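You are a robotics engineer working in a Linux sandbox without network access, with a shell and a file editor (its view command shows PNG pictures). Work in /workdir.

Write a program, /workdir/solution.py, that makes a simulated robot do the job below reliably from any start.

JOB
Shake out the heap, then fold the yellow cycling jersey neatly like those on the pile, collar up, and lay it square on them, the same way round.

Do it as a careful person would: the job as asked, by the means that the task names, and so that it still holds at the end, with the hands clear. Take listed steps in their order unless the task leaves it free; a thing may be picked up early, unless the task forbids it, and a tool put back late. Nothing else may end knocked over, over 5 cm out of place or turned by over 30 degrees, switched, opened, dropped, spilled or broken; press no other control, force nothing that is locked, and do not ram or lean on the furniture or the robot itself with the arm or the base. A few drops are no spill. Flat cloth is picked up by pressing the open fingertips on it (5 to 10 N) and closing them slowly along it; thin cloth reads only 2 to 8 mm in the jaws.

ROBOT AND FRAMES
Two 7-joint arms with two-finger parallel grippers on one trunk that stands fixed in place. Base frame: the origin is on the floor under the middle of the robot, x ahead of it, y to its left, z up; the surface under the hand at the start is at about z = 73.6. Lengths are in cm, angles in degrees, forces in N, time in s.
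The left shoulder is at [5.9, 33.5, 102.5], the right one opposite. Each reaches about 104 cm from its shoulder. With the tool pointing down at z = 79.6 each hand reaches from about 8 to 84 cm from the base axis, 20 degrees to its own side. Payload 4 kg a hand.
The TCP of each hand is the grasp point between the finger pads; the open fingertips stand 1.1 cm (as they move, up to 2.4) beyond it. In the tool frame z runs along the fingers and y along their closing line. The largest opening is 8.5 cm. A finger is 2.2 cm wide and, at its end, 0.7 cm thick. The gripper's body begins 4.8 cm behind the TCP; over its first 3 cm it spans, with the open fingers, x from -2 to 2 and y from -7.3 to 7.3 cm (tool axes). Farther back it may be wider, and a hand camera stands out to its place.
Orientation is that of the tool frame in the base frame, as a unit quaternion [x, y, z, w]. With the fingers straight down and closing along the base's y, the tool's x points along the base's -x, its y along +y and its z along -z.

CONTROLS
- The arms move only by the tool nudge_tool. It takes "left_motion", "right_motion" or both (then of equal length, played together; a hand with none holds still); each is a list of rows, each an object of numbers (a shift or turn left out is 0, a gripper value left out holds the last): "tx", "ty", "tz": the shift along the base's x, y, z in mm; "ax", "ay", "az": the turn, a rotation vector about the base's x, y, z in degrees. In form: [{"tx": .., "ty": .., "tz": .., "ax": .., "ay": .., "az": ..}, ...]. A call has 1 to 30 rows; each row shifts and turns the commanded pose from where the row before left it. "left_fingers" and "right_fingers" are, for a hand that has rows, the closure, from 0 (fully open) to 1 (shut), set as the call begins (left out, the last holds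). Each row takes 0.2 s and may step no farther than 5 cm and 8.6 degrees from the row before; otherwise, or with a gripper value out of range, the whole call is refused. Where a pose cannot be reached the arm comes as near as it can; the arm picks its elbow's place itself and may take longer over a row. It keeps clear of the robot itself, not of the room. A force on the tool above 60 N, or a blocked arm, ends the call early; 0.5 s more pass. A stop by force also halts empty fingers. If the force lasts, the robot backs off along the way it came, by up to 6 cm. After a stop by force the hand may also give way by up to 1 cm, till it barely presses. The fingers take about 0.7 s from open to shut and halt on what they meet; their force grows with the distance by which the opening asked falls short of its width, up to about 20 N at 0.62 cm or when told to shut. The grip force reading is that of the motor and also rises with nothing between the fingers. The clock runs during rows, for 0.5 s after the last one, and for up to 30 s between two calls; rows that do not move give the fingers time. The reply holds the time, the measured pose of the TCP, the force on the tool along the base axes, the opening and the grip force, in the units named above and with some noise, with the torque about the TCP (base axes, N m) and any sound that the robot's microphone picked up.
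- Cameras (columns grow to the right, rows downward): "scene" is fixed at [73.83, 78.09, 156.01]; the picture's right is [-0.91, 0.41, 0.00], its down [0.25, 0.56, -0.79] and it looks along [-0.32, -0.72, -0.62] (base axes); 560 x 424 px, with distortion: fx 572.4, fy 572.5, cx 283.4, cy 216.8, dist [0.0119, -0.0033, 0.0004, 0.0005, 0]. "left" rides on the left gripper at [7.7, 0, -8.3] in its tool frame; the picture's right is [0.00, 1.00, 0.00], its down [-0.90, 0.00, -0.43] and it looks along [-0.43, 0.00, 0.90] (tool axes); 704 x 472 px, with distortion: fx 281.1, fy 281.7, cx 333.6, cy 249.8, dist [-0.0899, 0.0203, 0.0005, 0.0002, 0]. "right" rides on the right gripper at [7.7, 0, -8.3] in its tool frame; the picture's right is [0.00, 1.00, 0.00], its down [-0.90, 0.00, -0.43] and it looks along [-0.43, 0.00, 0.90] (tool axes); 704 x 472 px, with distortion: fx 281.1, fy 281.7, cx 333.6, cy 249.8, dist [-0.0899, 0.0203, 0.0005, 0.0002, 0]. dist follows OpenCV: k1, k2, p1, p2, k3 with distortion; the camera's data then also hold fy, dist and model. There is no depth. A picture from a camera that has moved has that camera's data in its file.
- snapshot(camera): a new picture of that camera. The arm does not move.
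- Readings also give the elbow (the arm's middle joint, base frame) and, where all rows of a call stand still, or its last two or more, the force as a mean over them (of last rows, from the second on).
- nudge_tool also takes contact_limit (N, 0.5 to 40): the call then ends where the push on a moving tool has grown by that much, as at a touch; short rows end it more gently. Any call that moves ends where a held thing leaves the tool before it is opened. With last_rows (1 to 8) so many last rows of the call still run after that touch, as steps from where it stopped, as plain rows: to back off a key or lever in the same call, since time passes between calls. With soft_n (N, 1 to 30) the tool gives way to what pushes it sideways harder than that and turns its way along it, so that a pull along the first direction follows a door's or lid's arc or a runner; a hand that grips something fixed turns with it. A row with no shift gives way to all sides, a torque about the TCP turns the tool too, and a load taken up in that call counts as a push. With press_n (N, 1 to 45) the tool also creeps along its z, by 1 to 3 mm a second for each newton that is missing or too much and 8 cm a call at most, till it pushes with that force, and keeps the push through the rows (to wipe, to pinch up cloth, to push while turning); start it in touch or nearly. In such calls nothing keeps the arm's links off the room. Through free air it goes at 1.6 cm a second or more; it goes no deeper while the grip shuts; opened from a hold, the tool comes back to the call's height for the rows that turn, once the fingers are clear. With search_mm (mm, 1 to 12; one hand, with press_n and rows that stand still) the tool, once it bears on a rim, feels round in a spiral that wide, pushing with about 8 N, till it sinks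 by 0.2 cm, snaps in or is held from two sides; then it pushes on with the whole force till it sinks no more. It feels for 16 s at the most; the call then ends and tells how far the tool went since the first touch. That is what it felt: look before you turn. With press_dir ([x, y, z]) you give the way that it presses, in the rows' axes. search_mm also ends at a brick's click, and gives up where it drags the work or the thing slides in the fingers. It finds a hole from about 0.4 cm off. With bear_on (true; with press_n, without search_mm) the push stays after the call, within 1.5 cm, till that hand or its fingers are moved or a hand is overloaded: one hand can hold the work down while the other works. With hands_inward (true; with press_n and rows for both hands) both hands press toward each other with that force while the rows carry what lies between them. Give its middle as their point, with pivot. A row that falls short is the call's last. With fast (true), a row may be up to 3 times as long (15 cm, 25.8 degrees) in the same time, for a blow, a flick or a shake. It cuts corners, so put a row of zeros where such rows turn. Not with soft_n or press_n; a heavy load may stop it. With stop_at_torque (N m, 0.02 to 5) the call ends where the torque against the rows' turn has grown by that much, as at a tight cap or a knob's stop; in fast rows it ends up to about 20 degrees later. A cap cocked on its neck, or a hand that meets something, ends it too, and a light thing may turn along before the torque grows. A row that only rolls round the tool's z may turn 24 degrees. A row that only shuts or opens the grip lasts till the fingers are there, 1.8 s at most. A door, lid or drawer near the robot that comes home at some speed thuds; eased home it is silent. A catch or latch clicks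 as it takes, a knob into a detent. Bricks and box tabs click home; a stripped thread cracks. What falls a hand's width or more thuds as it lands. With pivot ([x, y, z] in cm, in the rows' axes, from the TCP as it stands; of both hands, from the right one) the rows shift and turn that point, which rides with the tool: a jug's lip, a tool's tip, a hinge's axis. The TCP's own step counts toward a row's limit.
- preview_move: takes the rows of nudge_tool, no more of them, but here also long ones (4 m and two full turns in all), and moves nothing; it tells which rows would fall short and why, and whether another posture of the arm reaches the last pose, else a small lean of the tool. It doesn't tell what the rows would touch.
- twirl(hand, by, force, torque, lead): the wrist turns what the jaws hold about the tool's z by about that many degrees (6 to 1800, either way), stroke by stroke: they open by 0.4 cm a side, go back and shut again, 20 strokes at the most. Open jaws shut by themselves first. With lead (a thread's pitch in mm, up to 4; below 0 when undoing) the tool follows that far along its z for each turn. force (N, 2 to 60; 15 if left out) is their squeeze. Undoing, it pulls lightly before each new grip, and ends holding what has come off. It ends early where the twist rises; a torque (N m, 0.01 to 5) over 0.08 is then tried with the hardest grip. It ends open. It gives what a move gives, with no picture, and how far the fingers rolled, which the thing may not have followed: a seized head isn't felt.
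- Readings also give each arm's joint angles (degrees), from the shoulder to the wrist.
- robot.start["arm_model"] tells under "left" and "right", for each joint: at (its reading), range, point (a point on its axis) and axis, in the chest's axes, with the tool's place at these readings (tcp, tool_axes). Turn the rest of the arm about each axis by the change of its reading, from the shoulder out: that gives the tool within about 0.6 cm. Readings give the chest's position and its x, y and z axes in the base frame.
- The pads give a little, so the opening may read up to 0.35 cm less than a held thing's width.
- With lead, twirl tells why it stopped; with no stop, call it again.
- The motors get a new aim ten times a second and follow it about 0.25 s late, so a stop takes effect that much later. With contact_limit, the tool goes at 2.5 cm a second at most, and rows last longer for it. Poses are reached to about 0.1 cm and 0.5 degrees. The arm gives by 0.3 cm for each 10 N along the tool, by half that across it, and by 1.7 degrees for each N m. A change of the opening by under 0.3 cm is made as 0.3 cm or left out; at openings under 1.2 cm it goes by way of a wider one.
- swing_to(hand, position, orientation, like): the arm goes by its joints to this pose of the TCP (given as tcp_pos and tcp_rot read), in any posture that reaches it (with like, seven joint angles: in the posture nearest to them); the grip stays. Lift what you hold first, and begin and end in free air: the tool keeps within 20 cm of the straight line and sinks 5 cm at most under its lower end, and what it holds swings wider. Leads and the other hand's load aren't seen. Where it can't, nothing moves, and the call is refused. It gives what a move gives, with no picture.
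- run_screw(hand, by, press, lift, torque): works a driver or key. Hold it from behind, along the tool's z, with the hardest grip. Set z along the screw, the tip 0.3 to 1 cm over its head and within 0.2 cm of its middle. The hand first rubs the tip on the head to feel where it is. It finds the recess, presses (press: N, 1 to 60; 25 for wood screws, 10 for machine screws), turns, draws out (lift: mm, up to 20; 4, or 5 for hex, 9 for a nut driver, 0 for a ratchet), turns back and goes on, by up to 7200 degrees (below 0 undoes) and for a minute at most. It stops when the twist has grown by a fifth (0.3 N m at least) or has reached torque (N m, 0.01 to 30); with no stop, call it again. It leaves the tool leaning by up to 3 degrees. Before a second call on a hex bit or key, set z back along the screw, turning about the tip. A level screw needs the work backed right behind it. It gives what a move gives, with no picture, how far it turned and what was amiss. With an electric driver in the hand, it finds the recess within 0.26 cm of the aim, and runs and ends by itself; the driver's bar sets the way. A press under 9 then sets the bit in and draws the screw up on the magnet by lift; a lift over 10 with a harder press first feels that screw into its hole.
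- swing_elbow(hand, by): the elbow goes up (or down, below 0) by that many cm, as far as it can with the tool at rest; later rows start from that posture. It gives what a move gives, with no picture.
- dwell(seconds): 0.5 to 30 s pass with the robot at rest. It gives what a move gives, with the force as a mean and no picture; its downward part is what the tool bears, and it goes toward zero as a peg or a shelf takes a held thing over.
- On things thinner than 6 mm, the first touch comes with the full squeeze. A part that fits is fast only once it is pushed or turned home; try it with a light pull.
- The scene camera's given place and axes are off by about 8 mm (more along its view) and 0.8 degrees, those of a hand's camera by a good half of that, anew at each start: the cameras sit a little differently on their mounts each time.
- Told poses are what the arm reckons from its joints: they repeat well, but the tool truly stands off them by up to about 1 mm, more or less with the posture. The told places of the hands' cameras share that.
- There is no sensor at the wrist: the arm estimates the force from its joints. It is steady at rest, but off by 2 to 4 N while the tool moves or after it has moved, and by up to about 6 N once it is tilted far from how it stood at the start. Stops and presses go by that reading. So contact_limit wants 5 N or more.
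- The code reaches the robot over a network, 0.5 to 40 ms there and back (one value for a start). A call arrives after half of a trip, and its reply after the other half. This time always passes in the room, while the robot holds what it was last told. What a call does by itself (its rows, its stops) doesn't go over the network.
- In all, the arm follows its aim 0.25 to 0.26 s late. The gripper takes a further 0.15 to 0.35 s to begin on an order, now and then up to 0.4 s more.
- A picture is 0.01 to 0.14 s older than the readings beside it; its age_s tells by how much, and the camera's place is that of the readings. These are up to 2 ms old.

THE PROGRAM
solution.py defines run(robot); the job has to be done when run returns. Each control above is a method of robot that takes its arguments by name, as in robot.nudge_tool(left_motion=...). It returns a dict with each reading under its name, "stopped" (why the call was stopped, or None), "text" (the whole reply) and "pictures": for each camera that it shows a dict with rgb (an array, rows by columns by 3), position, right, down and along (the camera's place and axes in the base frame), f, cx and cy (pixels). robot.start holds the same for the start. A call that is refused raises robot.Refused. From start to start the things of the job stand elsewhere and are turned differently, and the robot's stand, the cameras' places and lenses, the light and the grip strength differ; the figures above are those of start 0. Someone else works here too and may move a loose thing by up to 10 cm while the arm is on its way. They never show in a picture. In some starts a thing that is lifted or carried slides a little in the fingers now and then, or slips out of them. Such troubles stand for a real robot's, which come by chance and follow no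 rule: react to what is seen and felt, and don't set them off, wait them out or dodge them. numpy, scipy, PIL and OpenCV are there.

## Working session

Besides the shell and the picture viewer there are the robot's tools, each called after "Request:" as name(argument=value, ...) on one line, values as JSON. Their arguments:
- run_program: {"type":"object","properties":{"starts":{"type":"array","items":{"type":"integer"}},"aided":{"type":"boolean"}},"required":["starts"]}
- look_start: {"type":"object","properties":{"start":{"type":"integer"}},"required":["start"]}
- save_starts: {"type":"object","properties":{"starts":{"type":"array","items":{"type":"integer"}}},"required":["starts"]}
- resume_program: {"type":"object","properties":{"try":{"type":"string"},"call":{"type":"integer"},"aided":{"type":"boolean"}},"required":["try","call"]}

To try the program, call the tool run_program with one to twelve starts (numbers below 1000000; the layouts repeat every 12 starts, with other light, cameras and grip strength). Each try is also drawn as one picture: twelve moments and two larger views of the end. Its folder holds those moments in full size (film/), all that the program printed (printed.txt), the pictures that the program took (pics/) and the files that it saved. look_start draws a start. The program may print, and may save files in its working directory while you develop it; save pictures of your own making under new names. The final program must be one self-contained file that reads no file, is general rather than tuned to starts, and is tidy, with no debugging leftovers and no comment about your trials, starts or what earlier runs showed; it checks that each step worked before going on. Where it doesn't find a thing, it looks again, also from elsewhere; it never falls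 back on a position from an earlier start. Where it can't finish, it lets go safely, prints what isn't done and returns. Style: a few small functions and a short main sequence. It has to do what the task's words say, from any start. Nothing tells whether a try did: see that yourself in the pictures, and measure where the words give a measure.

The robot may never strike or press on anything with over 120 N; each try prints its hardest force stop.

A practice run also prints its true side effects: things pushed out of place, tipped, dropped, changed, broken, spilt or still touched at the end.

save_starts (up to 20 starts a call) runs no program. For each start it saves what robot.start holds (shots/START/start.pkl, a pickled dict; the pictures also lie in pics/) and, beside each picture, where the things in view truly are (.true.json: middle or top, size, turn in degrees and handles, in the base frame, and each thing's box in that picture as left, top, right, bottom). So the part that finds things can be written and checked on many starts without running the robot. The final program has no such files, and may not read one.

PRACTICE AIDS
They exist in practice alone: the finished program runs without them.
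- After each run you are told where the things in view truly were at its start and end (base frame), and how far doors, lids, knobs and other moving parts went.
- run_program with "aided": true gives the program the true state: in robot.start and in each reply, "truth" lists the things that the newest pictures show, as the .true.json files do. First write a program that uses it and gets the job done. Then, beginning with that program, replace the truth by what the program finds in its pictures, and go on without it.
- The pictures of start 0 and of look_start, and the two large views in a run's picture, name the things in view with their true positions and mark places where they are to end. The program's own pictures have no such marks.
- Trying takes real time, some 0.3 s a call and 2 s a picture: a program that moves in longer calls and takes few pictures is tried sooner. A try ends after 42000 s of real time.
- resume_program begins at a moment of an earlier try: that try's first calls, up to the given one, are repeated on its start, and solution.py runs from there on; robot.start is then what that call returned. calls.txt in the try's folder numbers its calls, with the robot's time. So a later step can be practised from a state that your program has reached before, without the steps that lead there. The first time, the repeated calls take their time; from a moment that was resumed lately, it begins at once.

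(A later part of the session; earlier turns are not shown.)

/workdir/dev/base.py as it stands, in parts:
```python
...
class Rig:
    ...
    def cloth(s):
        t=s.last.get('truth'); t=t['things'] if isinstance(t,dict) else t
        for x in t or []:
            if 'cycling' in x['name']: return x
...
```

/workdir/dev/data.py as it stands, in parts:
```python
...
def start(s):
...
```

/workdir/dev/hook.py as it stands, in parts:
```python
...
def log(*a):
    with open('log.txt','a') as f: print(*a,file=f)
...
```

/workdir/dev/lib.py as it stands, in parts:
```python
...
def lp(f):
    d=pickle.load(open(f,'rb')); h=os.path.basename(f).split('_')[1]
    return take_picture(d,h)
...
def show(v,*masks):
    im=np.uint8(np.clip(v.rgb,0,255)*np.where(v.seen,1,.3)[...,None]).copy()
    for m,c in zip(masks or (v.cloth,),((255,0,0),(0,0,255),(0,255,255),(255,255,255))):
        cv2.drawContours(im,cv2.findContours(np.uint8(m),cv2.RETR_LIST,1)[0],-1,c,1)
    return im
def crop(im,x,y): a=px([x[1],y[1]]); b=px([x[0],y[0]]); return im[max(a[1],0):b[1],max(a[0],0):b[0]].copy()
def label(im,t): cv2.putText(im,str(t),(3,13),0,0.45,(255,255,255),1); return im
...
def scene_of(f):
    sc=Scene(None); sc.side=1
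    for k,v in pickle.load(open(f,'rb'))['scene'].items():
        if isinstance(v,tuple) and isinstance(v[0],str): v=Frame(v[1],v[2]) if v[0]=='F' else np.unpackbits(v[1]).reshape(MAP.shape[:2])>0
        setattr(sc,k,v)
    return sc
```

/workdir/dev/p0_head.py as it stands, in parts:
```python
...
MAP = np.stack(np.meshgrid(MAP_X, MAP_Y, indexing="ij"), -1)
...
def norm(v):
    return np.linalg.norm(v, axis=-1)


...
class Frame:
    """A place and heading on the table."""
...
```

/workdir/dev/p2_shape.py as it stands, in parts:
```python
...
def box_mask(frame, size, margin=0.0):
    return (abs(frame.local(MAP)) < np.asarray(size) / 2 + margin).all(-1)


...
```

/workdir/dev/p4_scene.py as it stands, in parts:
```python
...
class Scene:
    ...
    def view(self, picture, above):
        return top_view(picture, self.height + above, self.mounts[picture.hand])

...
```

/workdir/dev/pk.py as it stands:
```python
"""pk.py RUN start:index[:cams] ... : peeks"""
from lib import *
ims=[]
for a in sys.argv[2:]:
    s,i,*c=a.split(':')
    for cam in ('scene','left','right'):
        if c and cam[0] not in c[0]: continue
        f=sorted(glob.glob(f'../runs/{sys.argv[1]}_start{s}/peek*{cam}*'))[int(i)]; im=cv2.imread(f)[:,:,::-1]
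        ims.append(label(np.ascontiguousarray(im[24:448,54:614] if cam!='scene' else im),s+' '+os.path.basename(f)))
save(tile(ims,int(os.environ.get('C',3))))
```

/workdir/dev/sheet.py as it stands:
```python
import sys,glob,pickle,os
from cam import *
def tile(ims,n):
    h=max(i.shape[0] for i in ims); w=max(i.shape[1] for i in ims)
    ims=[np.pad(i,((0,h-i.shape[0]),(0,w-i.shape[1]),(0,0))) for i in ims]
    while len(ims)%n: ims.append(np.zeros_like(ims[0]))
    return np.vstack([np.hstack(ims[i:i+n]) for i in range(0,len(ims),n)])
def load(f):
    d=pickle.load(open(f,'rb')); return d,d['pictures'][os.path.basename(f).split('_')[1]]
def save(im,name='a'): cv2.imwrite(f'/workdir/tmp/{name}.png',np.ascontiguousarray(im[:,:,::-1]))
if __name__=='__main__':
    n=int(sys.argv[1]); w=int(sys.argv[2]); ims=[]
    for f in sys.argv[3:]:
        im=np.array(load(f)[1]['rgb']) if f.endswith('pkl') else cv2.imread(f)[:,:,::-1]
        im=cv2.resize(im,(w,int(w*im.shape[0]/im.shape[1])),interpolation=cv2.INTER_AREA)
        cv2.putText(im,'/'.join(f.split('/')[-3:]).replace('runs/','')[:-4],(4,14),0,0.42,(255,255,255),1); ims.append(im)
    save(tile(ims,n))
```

View /workdir/tmp/a.png

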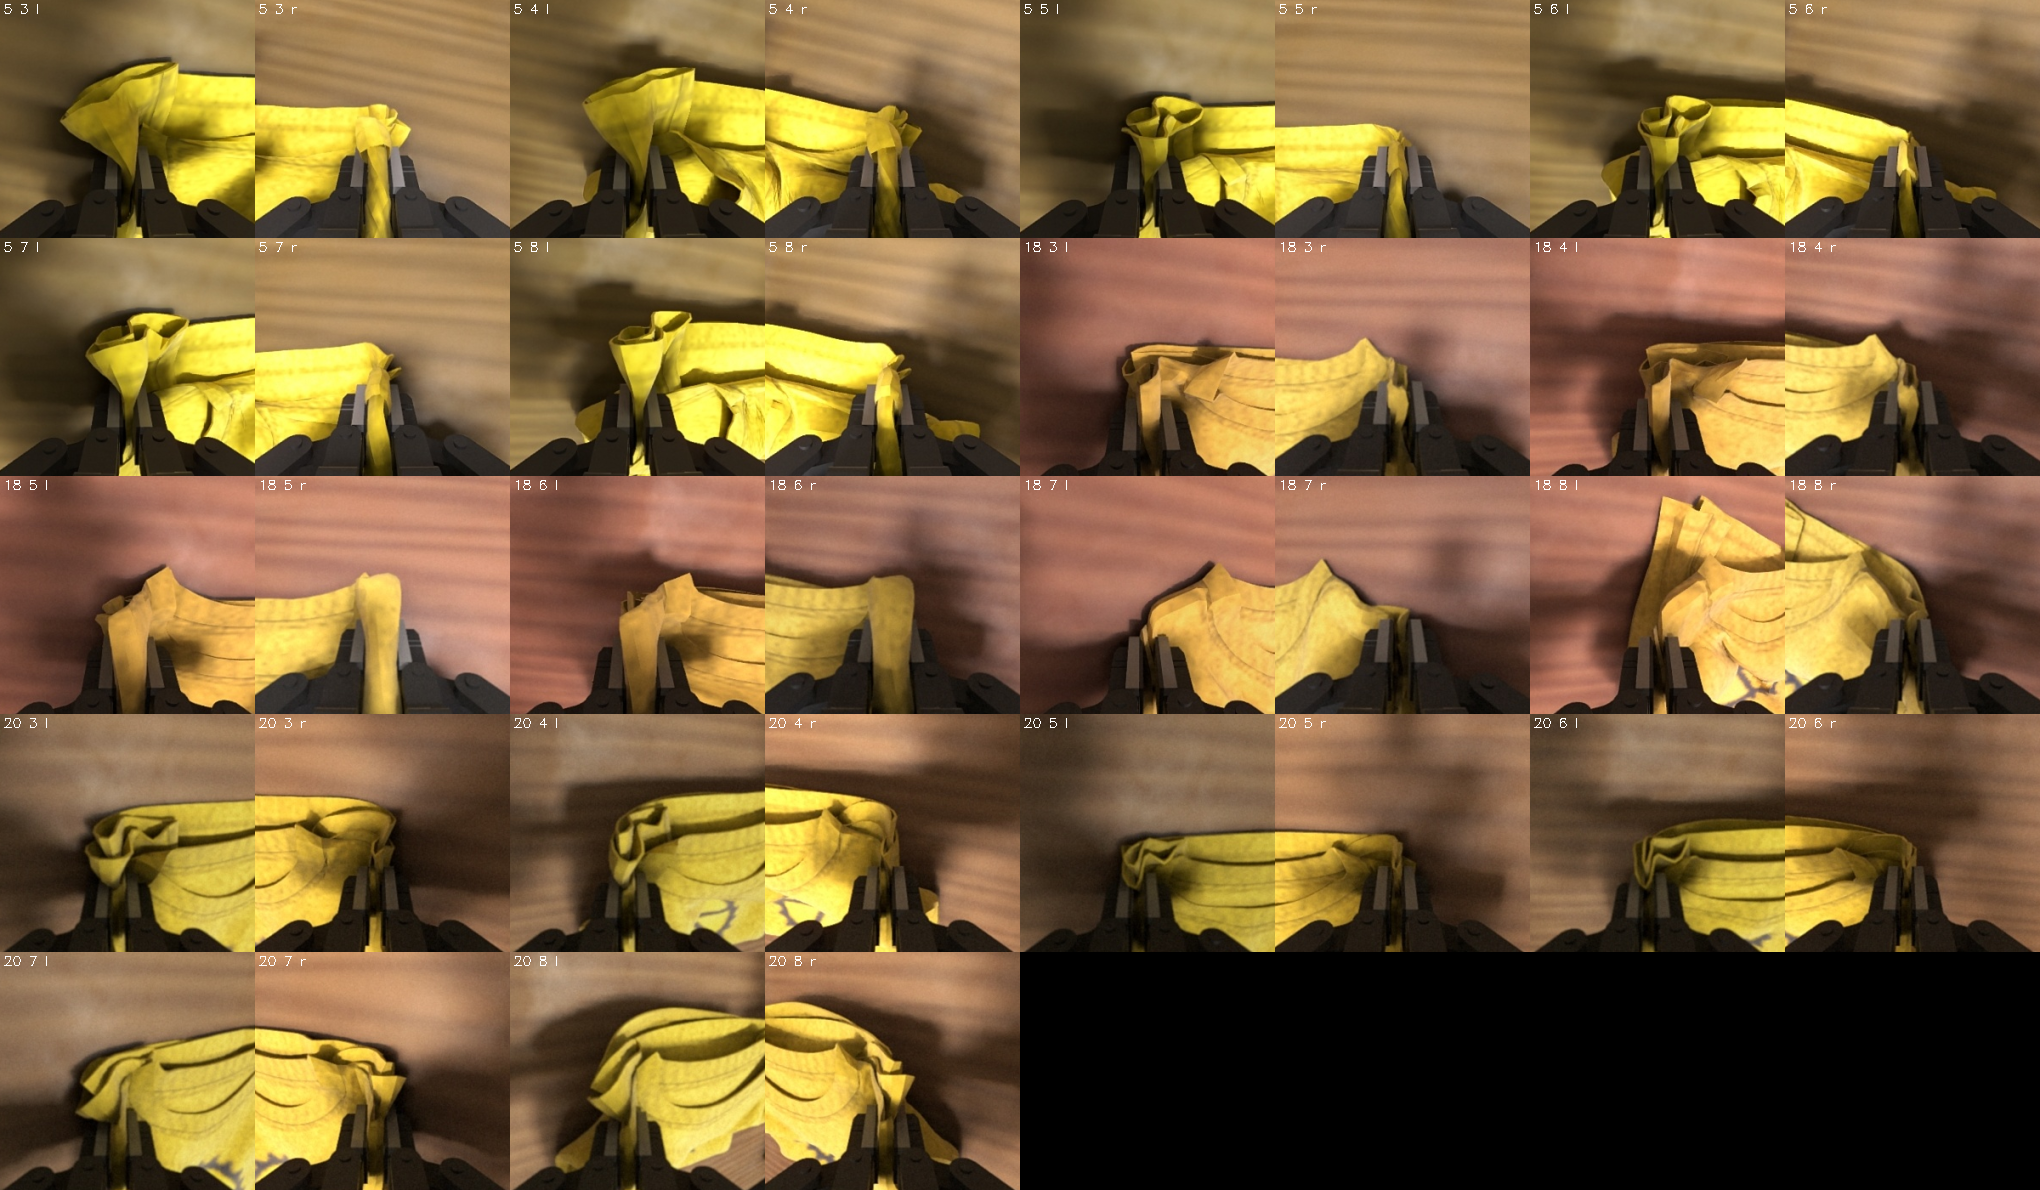

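```bash
cd /workdir/dev; N="fold_in_half stack_way" K=1.9 W=16 C=2 python3 stages.py 015 5 18 20 4; cp ../tmp/a.png ../tmp/b.png; C=3 python3 pk.py 015 5:2 18:2 20:2; cp ../tmp/a.png ../tmp/c.png; for s in 5 18 20; do grep "snap\|peek" ../runs/015_start$s/log.txt | tail -5 | sed 's/(\[\[.*\]\], / /' | cut -c1-70 | tr '\n' ';'; echo; done
```

```text
  #242 peek  [55.6, -8.4, 81.2], 0.25, 85.1);  #247 snap right  [55.4, -9.6, 80.8], 0.26, 84.9);  #258 peek  [55.3, -9.6, 80.8], 0.26, 84.9);  #264 peek  [55.5, -9.4, 80.6], 0.26, 84.7);  #268 snap right  [55.5, -9.4, 80.6], 0.26, 84.7);
  #239 peek  [63.1, -24.7, 78.0], 0.33, 82.5);  #244 snap right  [63.1, -24.7, 78.0], 0.34, 82.8);  #255 peek  [63.1, -24.7, 78.2], 0.34, 82.6);  #261 peek  [63.1, -24.7, 78.3], 0.34, 82.0);  #265 snap right  [63.1, -24.7, 78.3], 0.34, 82.0);
  #245 peek  [52.9, -25.8, 78.4], 0.28, 81.4);  #250 snap right  [53.0, -25.8, 77.8], 0.29, 81.2);  #261 peek  [53.0, -25.9, 77.8], 0.29, 81.2);  #267 peek  [53.0, -25.9, 77.8], 0.29, 81.2);  #271 snap right  [53.0, -25.9, 77.8], 0.29, 81.2);
```

View /workdir/tmp/b.png

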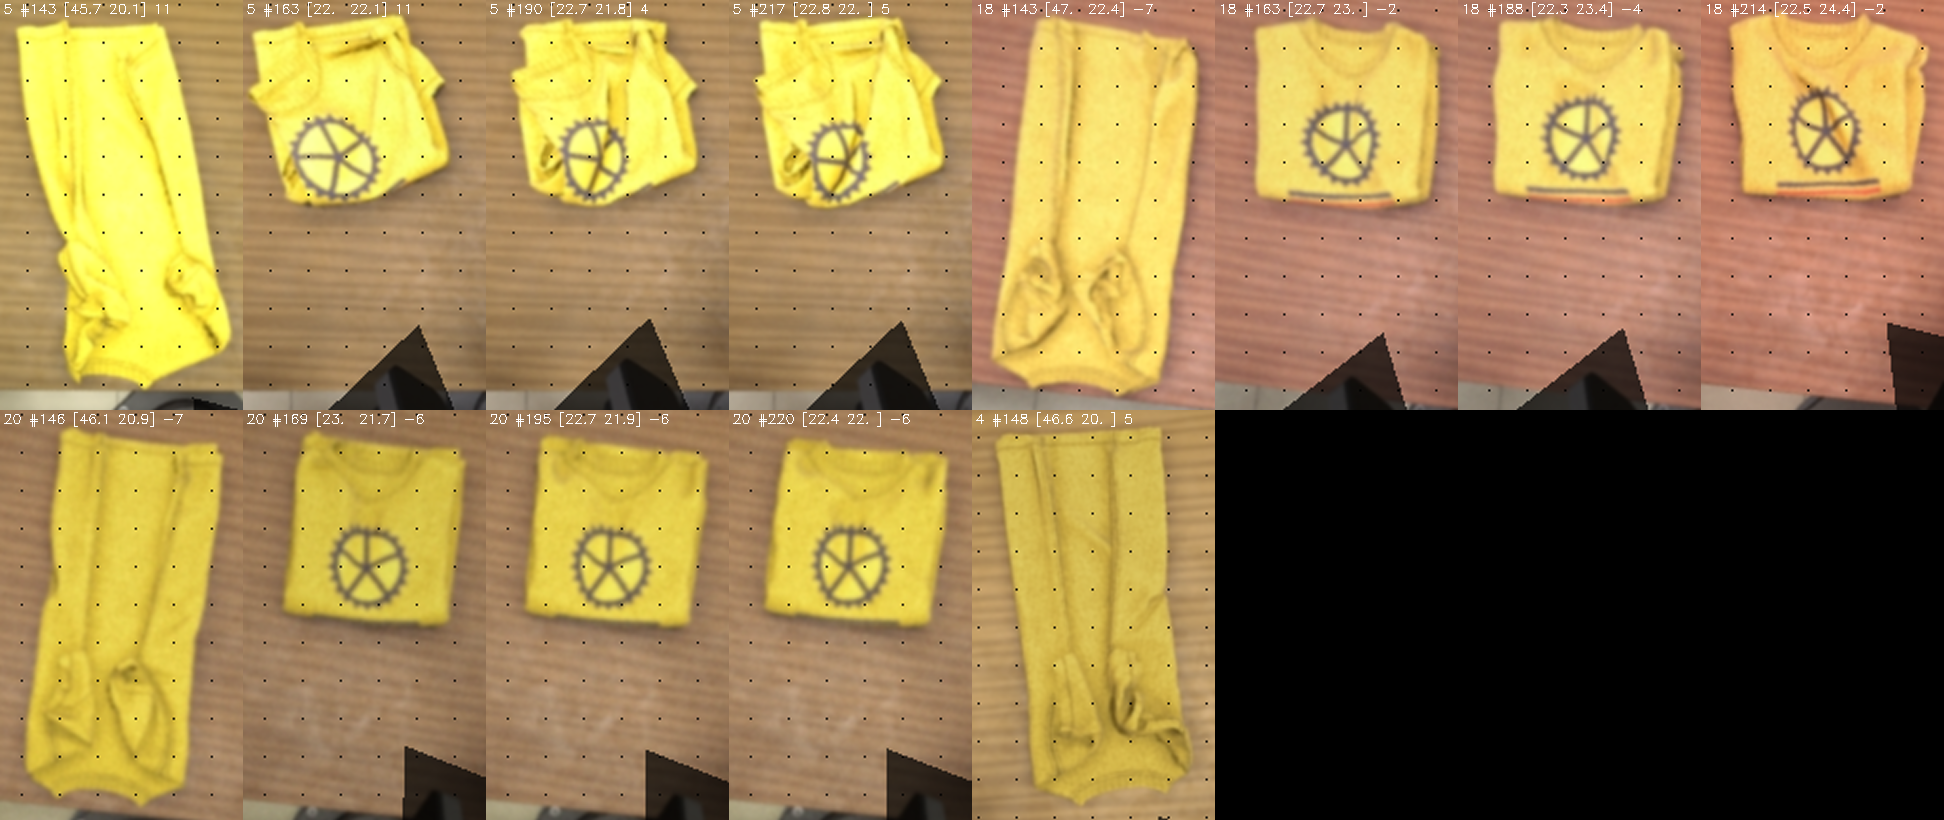

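View /workdir/tmp/c.png

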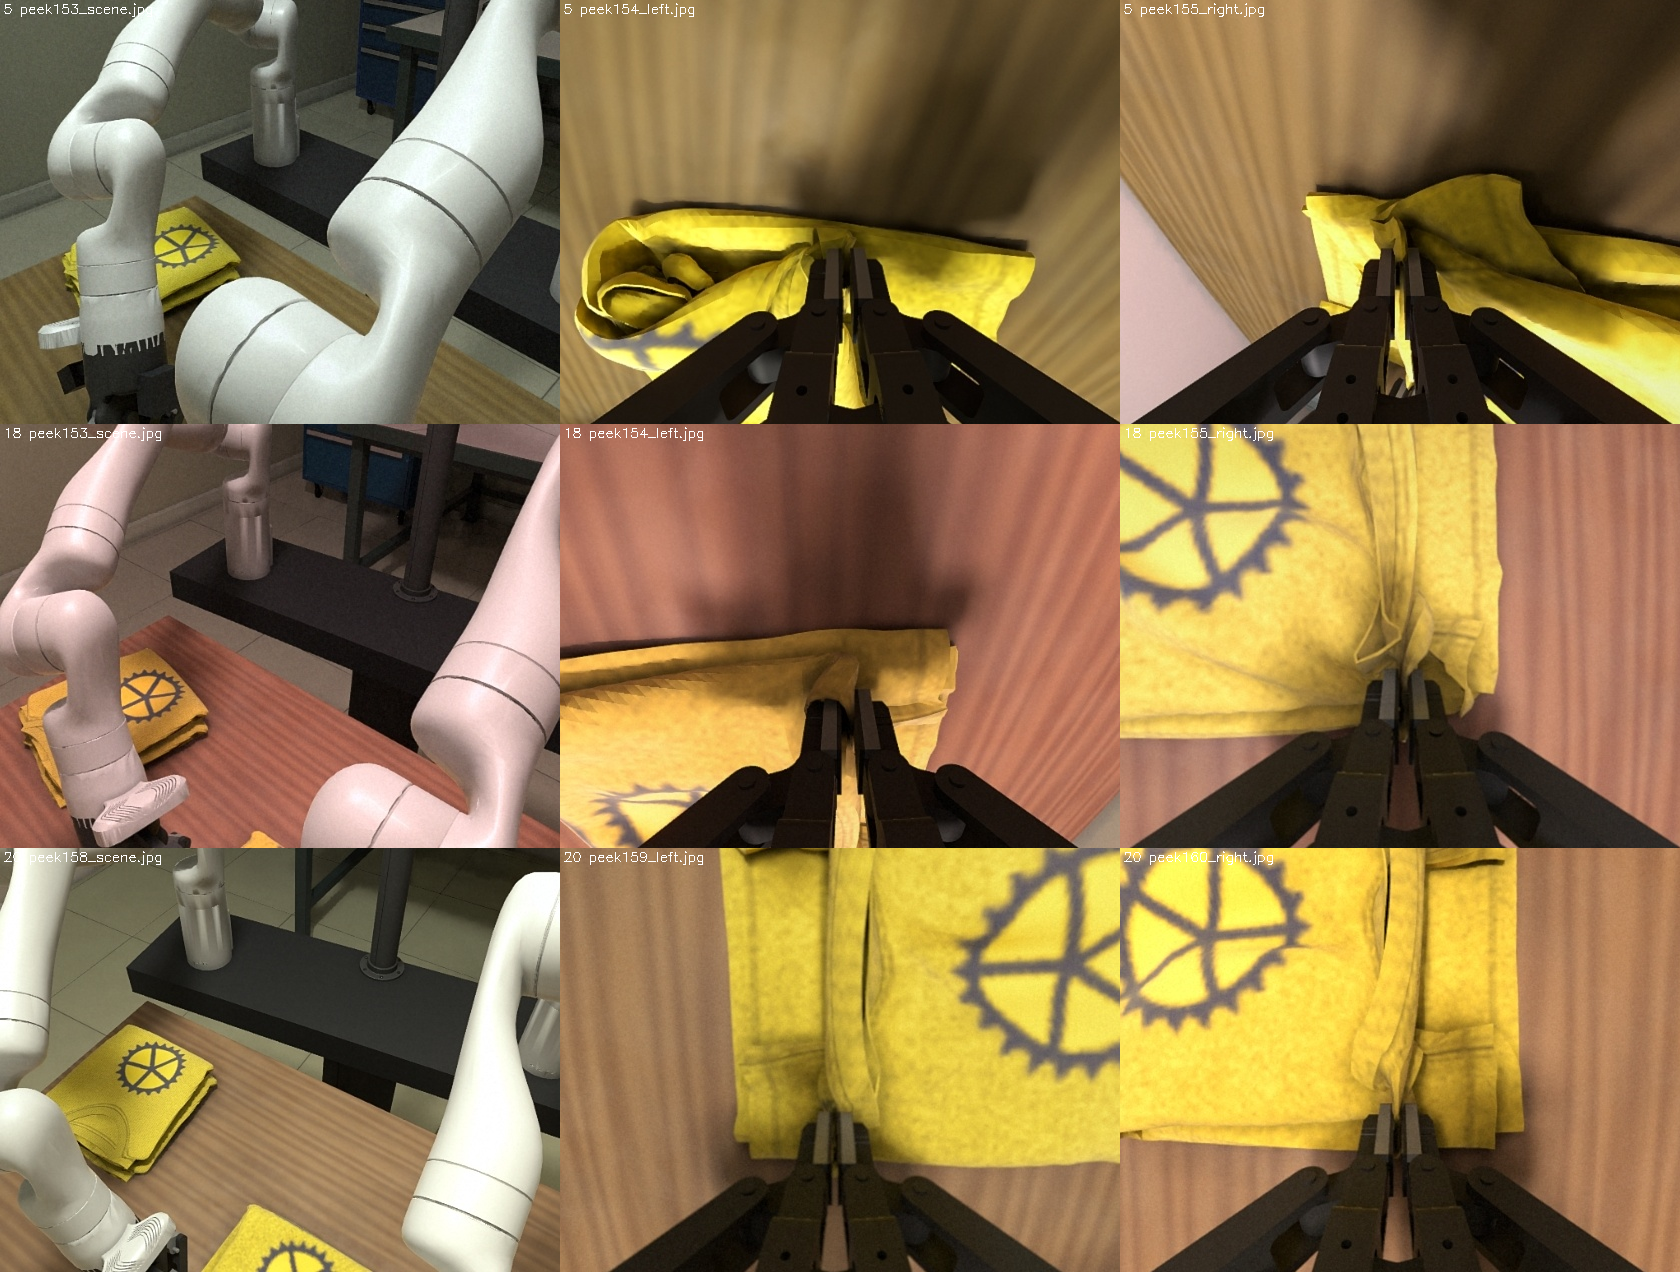

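```bash
cd /workdir/dev; cat > t13.py <<'E'
from lib import *
import re
for d in sorted(glob.glob(f'../runs/{sys.argv[1]}_start*')):
    T=open(d+'/log.txt').read()
    for m in re.finditer(r'> left_behind \(after #(\d+)',T):
        at=eval(re.findall(r'cost \d+ (\{.*\})',T[:m.start()])[-1]); out=[]
        for k in (1,2):
            f=glob.glob(d+f'/snap{int(m[1])+k:03d}*')[0]; p=lp(f); sc=scene_of(f); v=sc.view(p,0.3)
            bs=[box_mask(Frame(at[p.hand]+x*sc.edge.axes[0],sc.edge.angle),[1,5]) for x in range(-7,5)]
            out.append(p.hand[0]+' '+''.join(str(int(9.9*v.cloth[b].mean())) if v.seen[b].mean()>.5 else '.' for b in bs))
        print(d[-7:],m[1],*out)
E
python3 t13.py 015
```

```text
start18 178 l 210000000000 r 200000000000
start18 204 l 320000000000 r 555400000000
start18 230 l 000000000000 r 210000000000
start20 185 l 000000000000 r 000000000000
start20 210 l 300000000000 r 100000000000
start20 236 l 000000000000 r 000000000000
_start5 179 l 677620000000 r 678710000000
_start5 206 l 200000000000 r 200000000000
_start5 233 l 232000000000 r 453000000000
```

```bash
cd /workdir/dev; cat > t14.py <<'E'
from lib import *
import re
ims=[]
for d in sorted(glob.glob(f'../runs/{sys.argv[1]}_start*')):
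    if d.split('start')[1] not in sys.argv[2:]: continue
    T=open(d+'/log.txt').read()
    for m in re.finditer(r'> left_behind \(after #(\d+)',T):
        at=eval(re.findall(r'cost \d+ (\{.*\})',T[:m.start()])[-1]); out=[]
        for k in (1,2):
            f=glob.glob(d+f'/snap{int(m[1])+k:03d}*')[0]; p=lp(f); sc=scene_of(f); v=sc.view(p,0.3); x,y=at[p.hand]
            ims.append(label(crop(show(v,v.cloth,norm(MAP-[x,y])<0.6),(x-25,x+15),(y-20,y+20)),d[-2:]+' '+m[1]+p.hand[0]))
save(cv2.resize(tile(ims,6),None,fx=1.6,fy=1.6))
E
python3 t14.py 015 18 20
```

```text
(no output)
```

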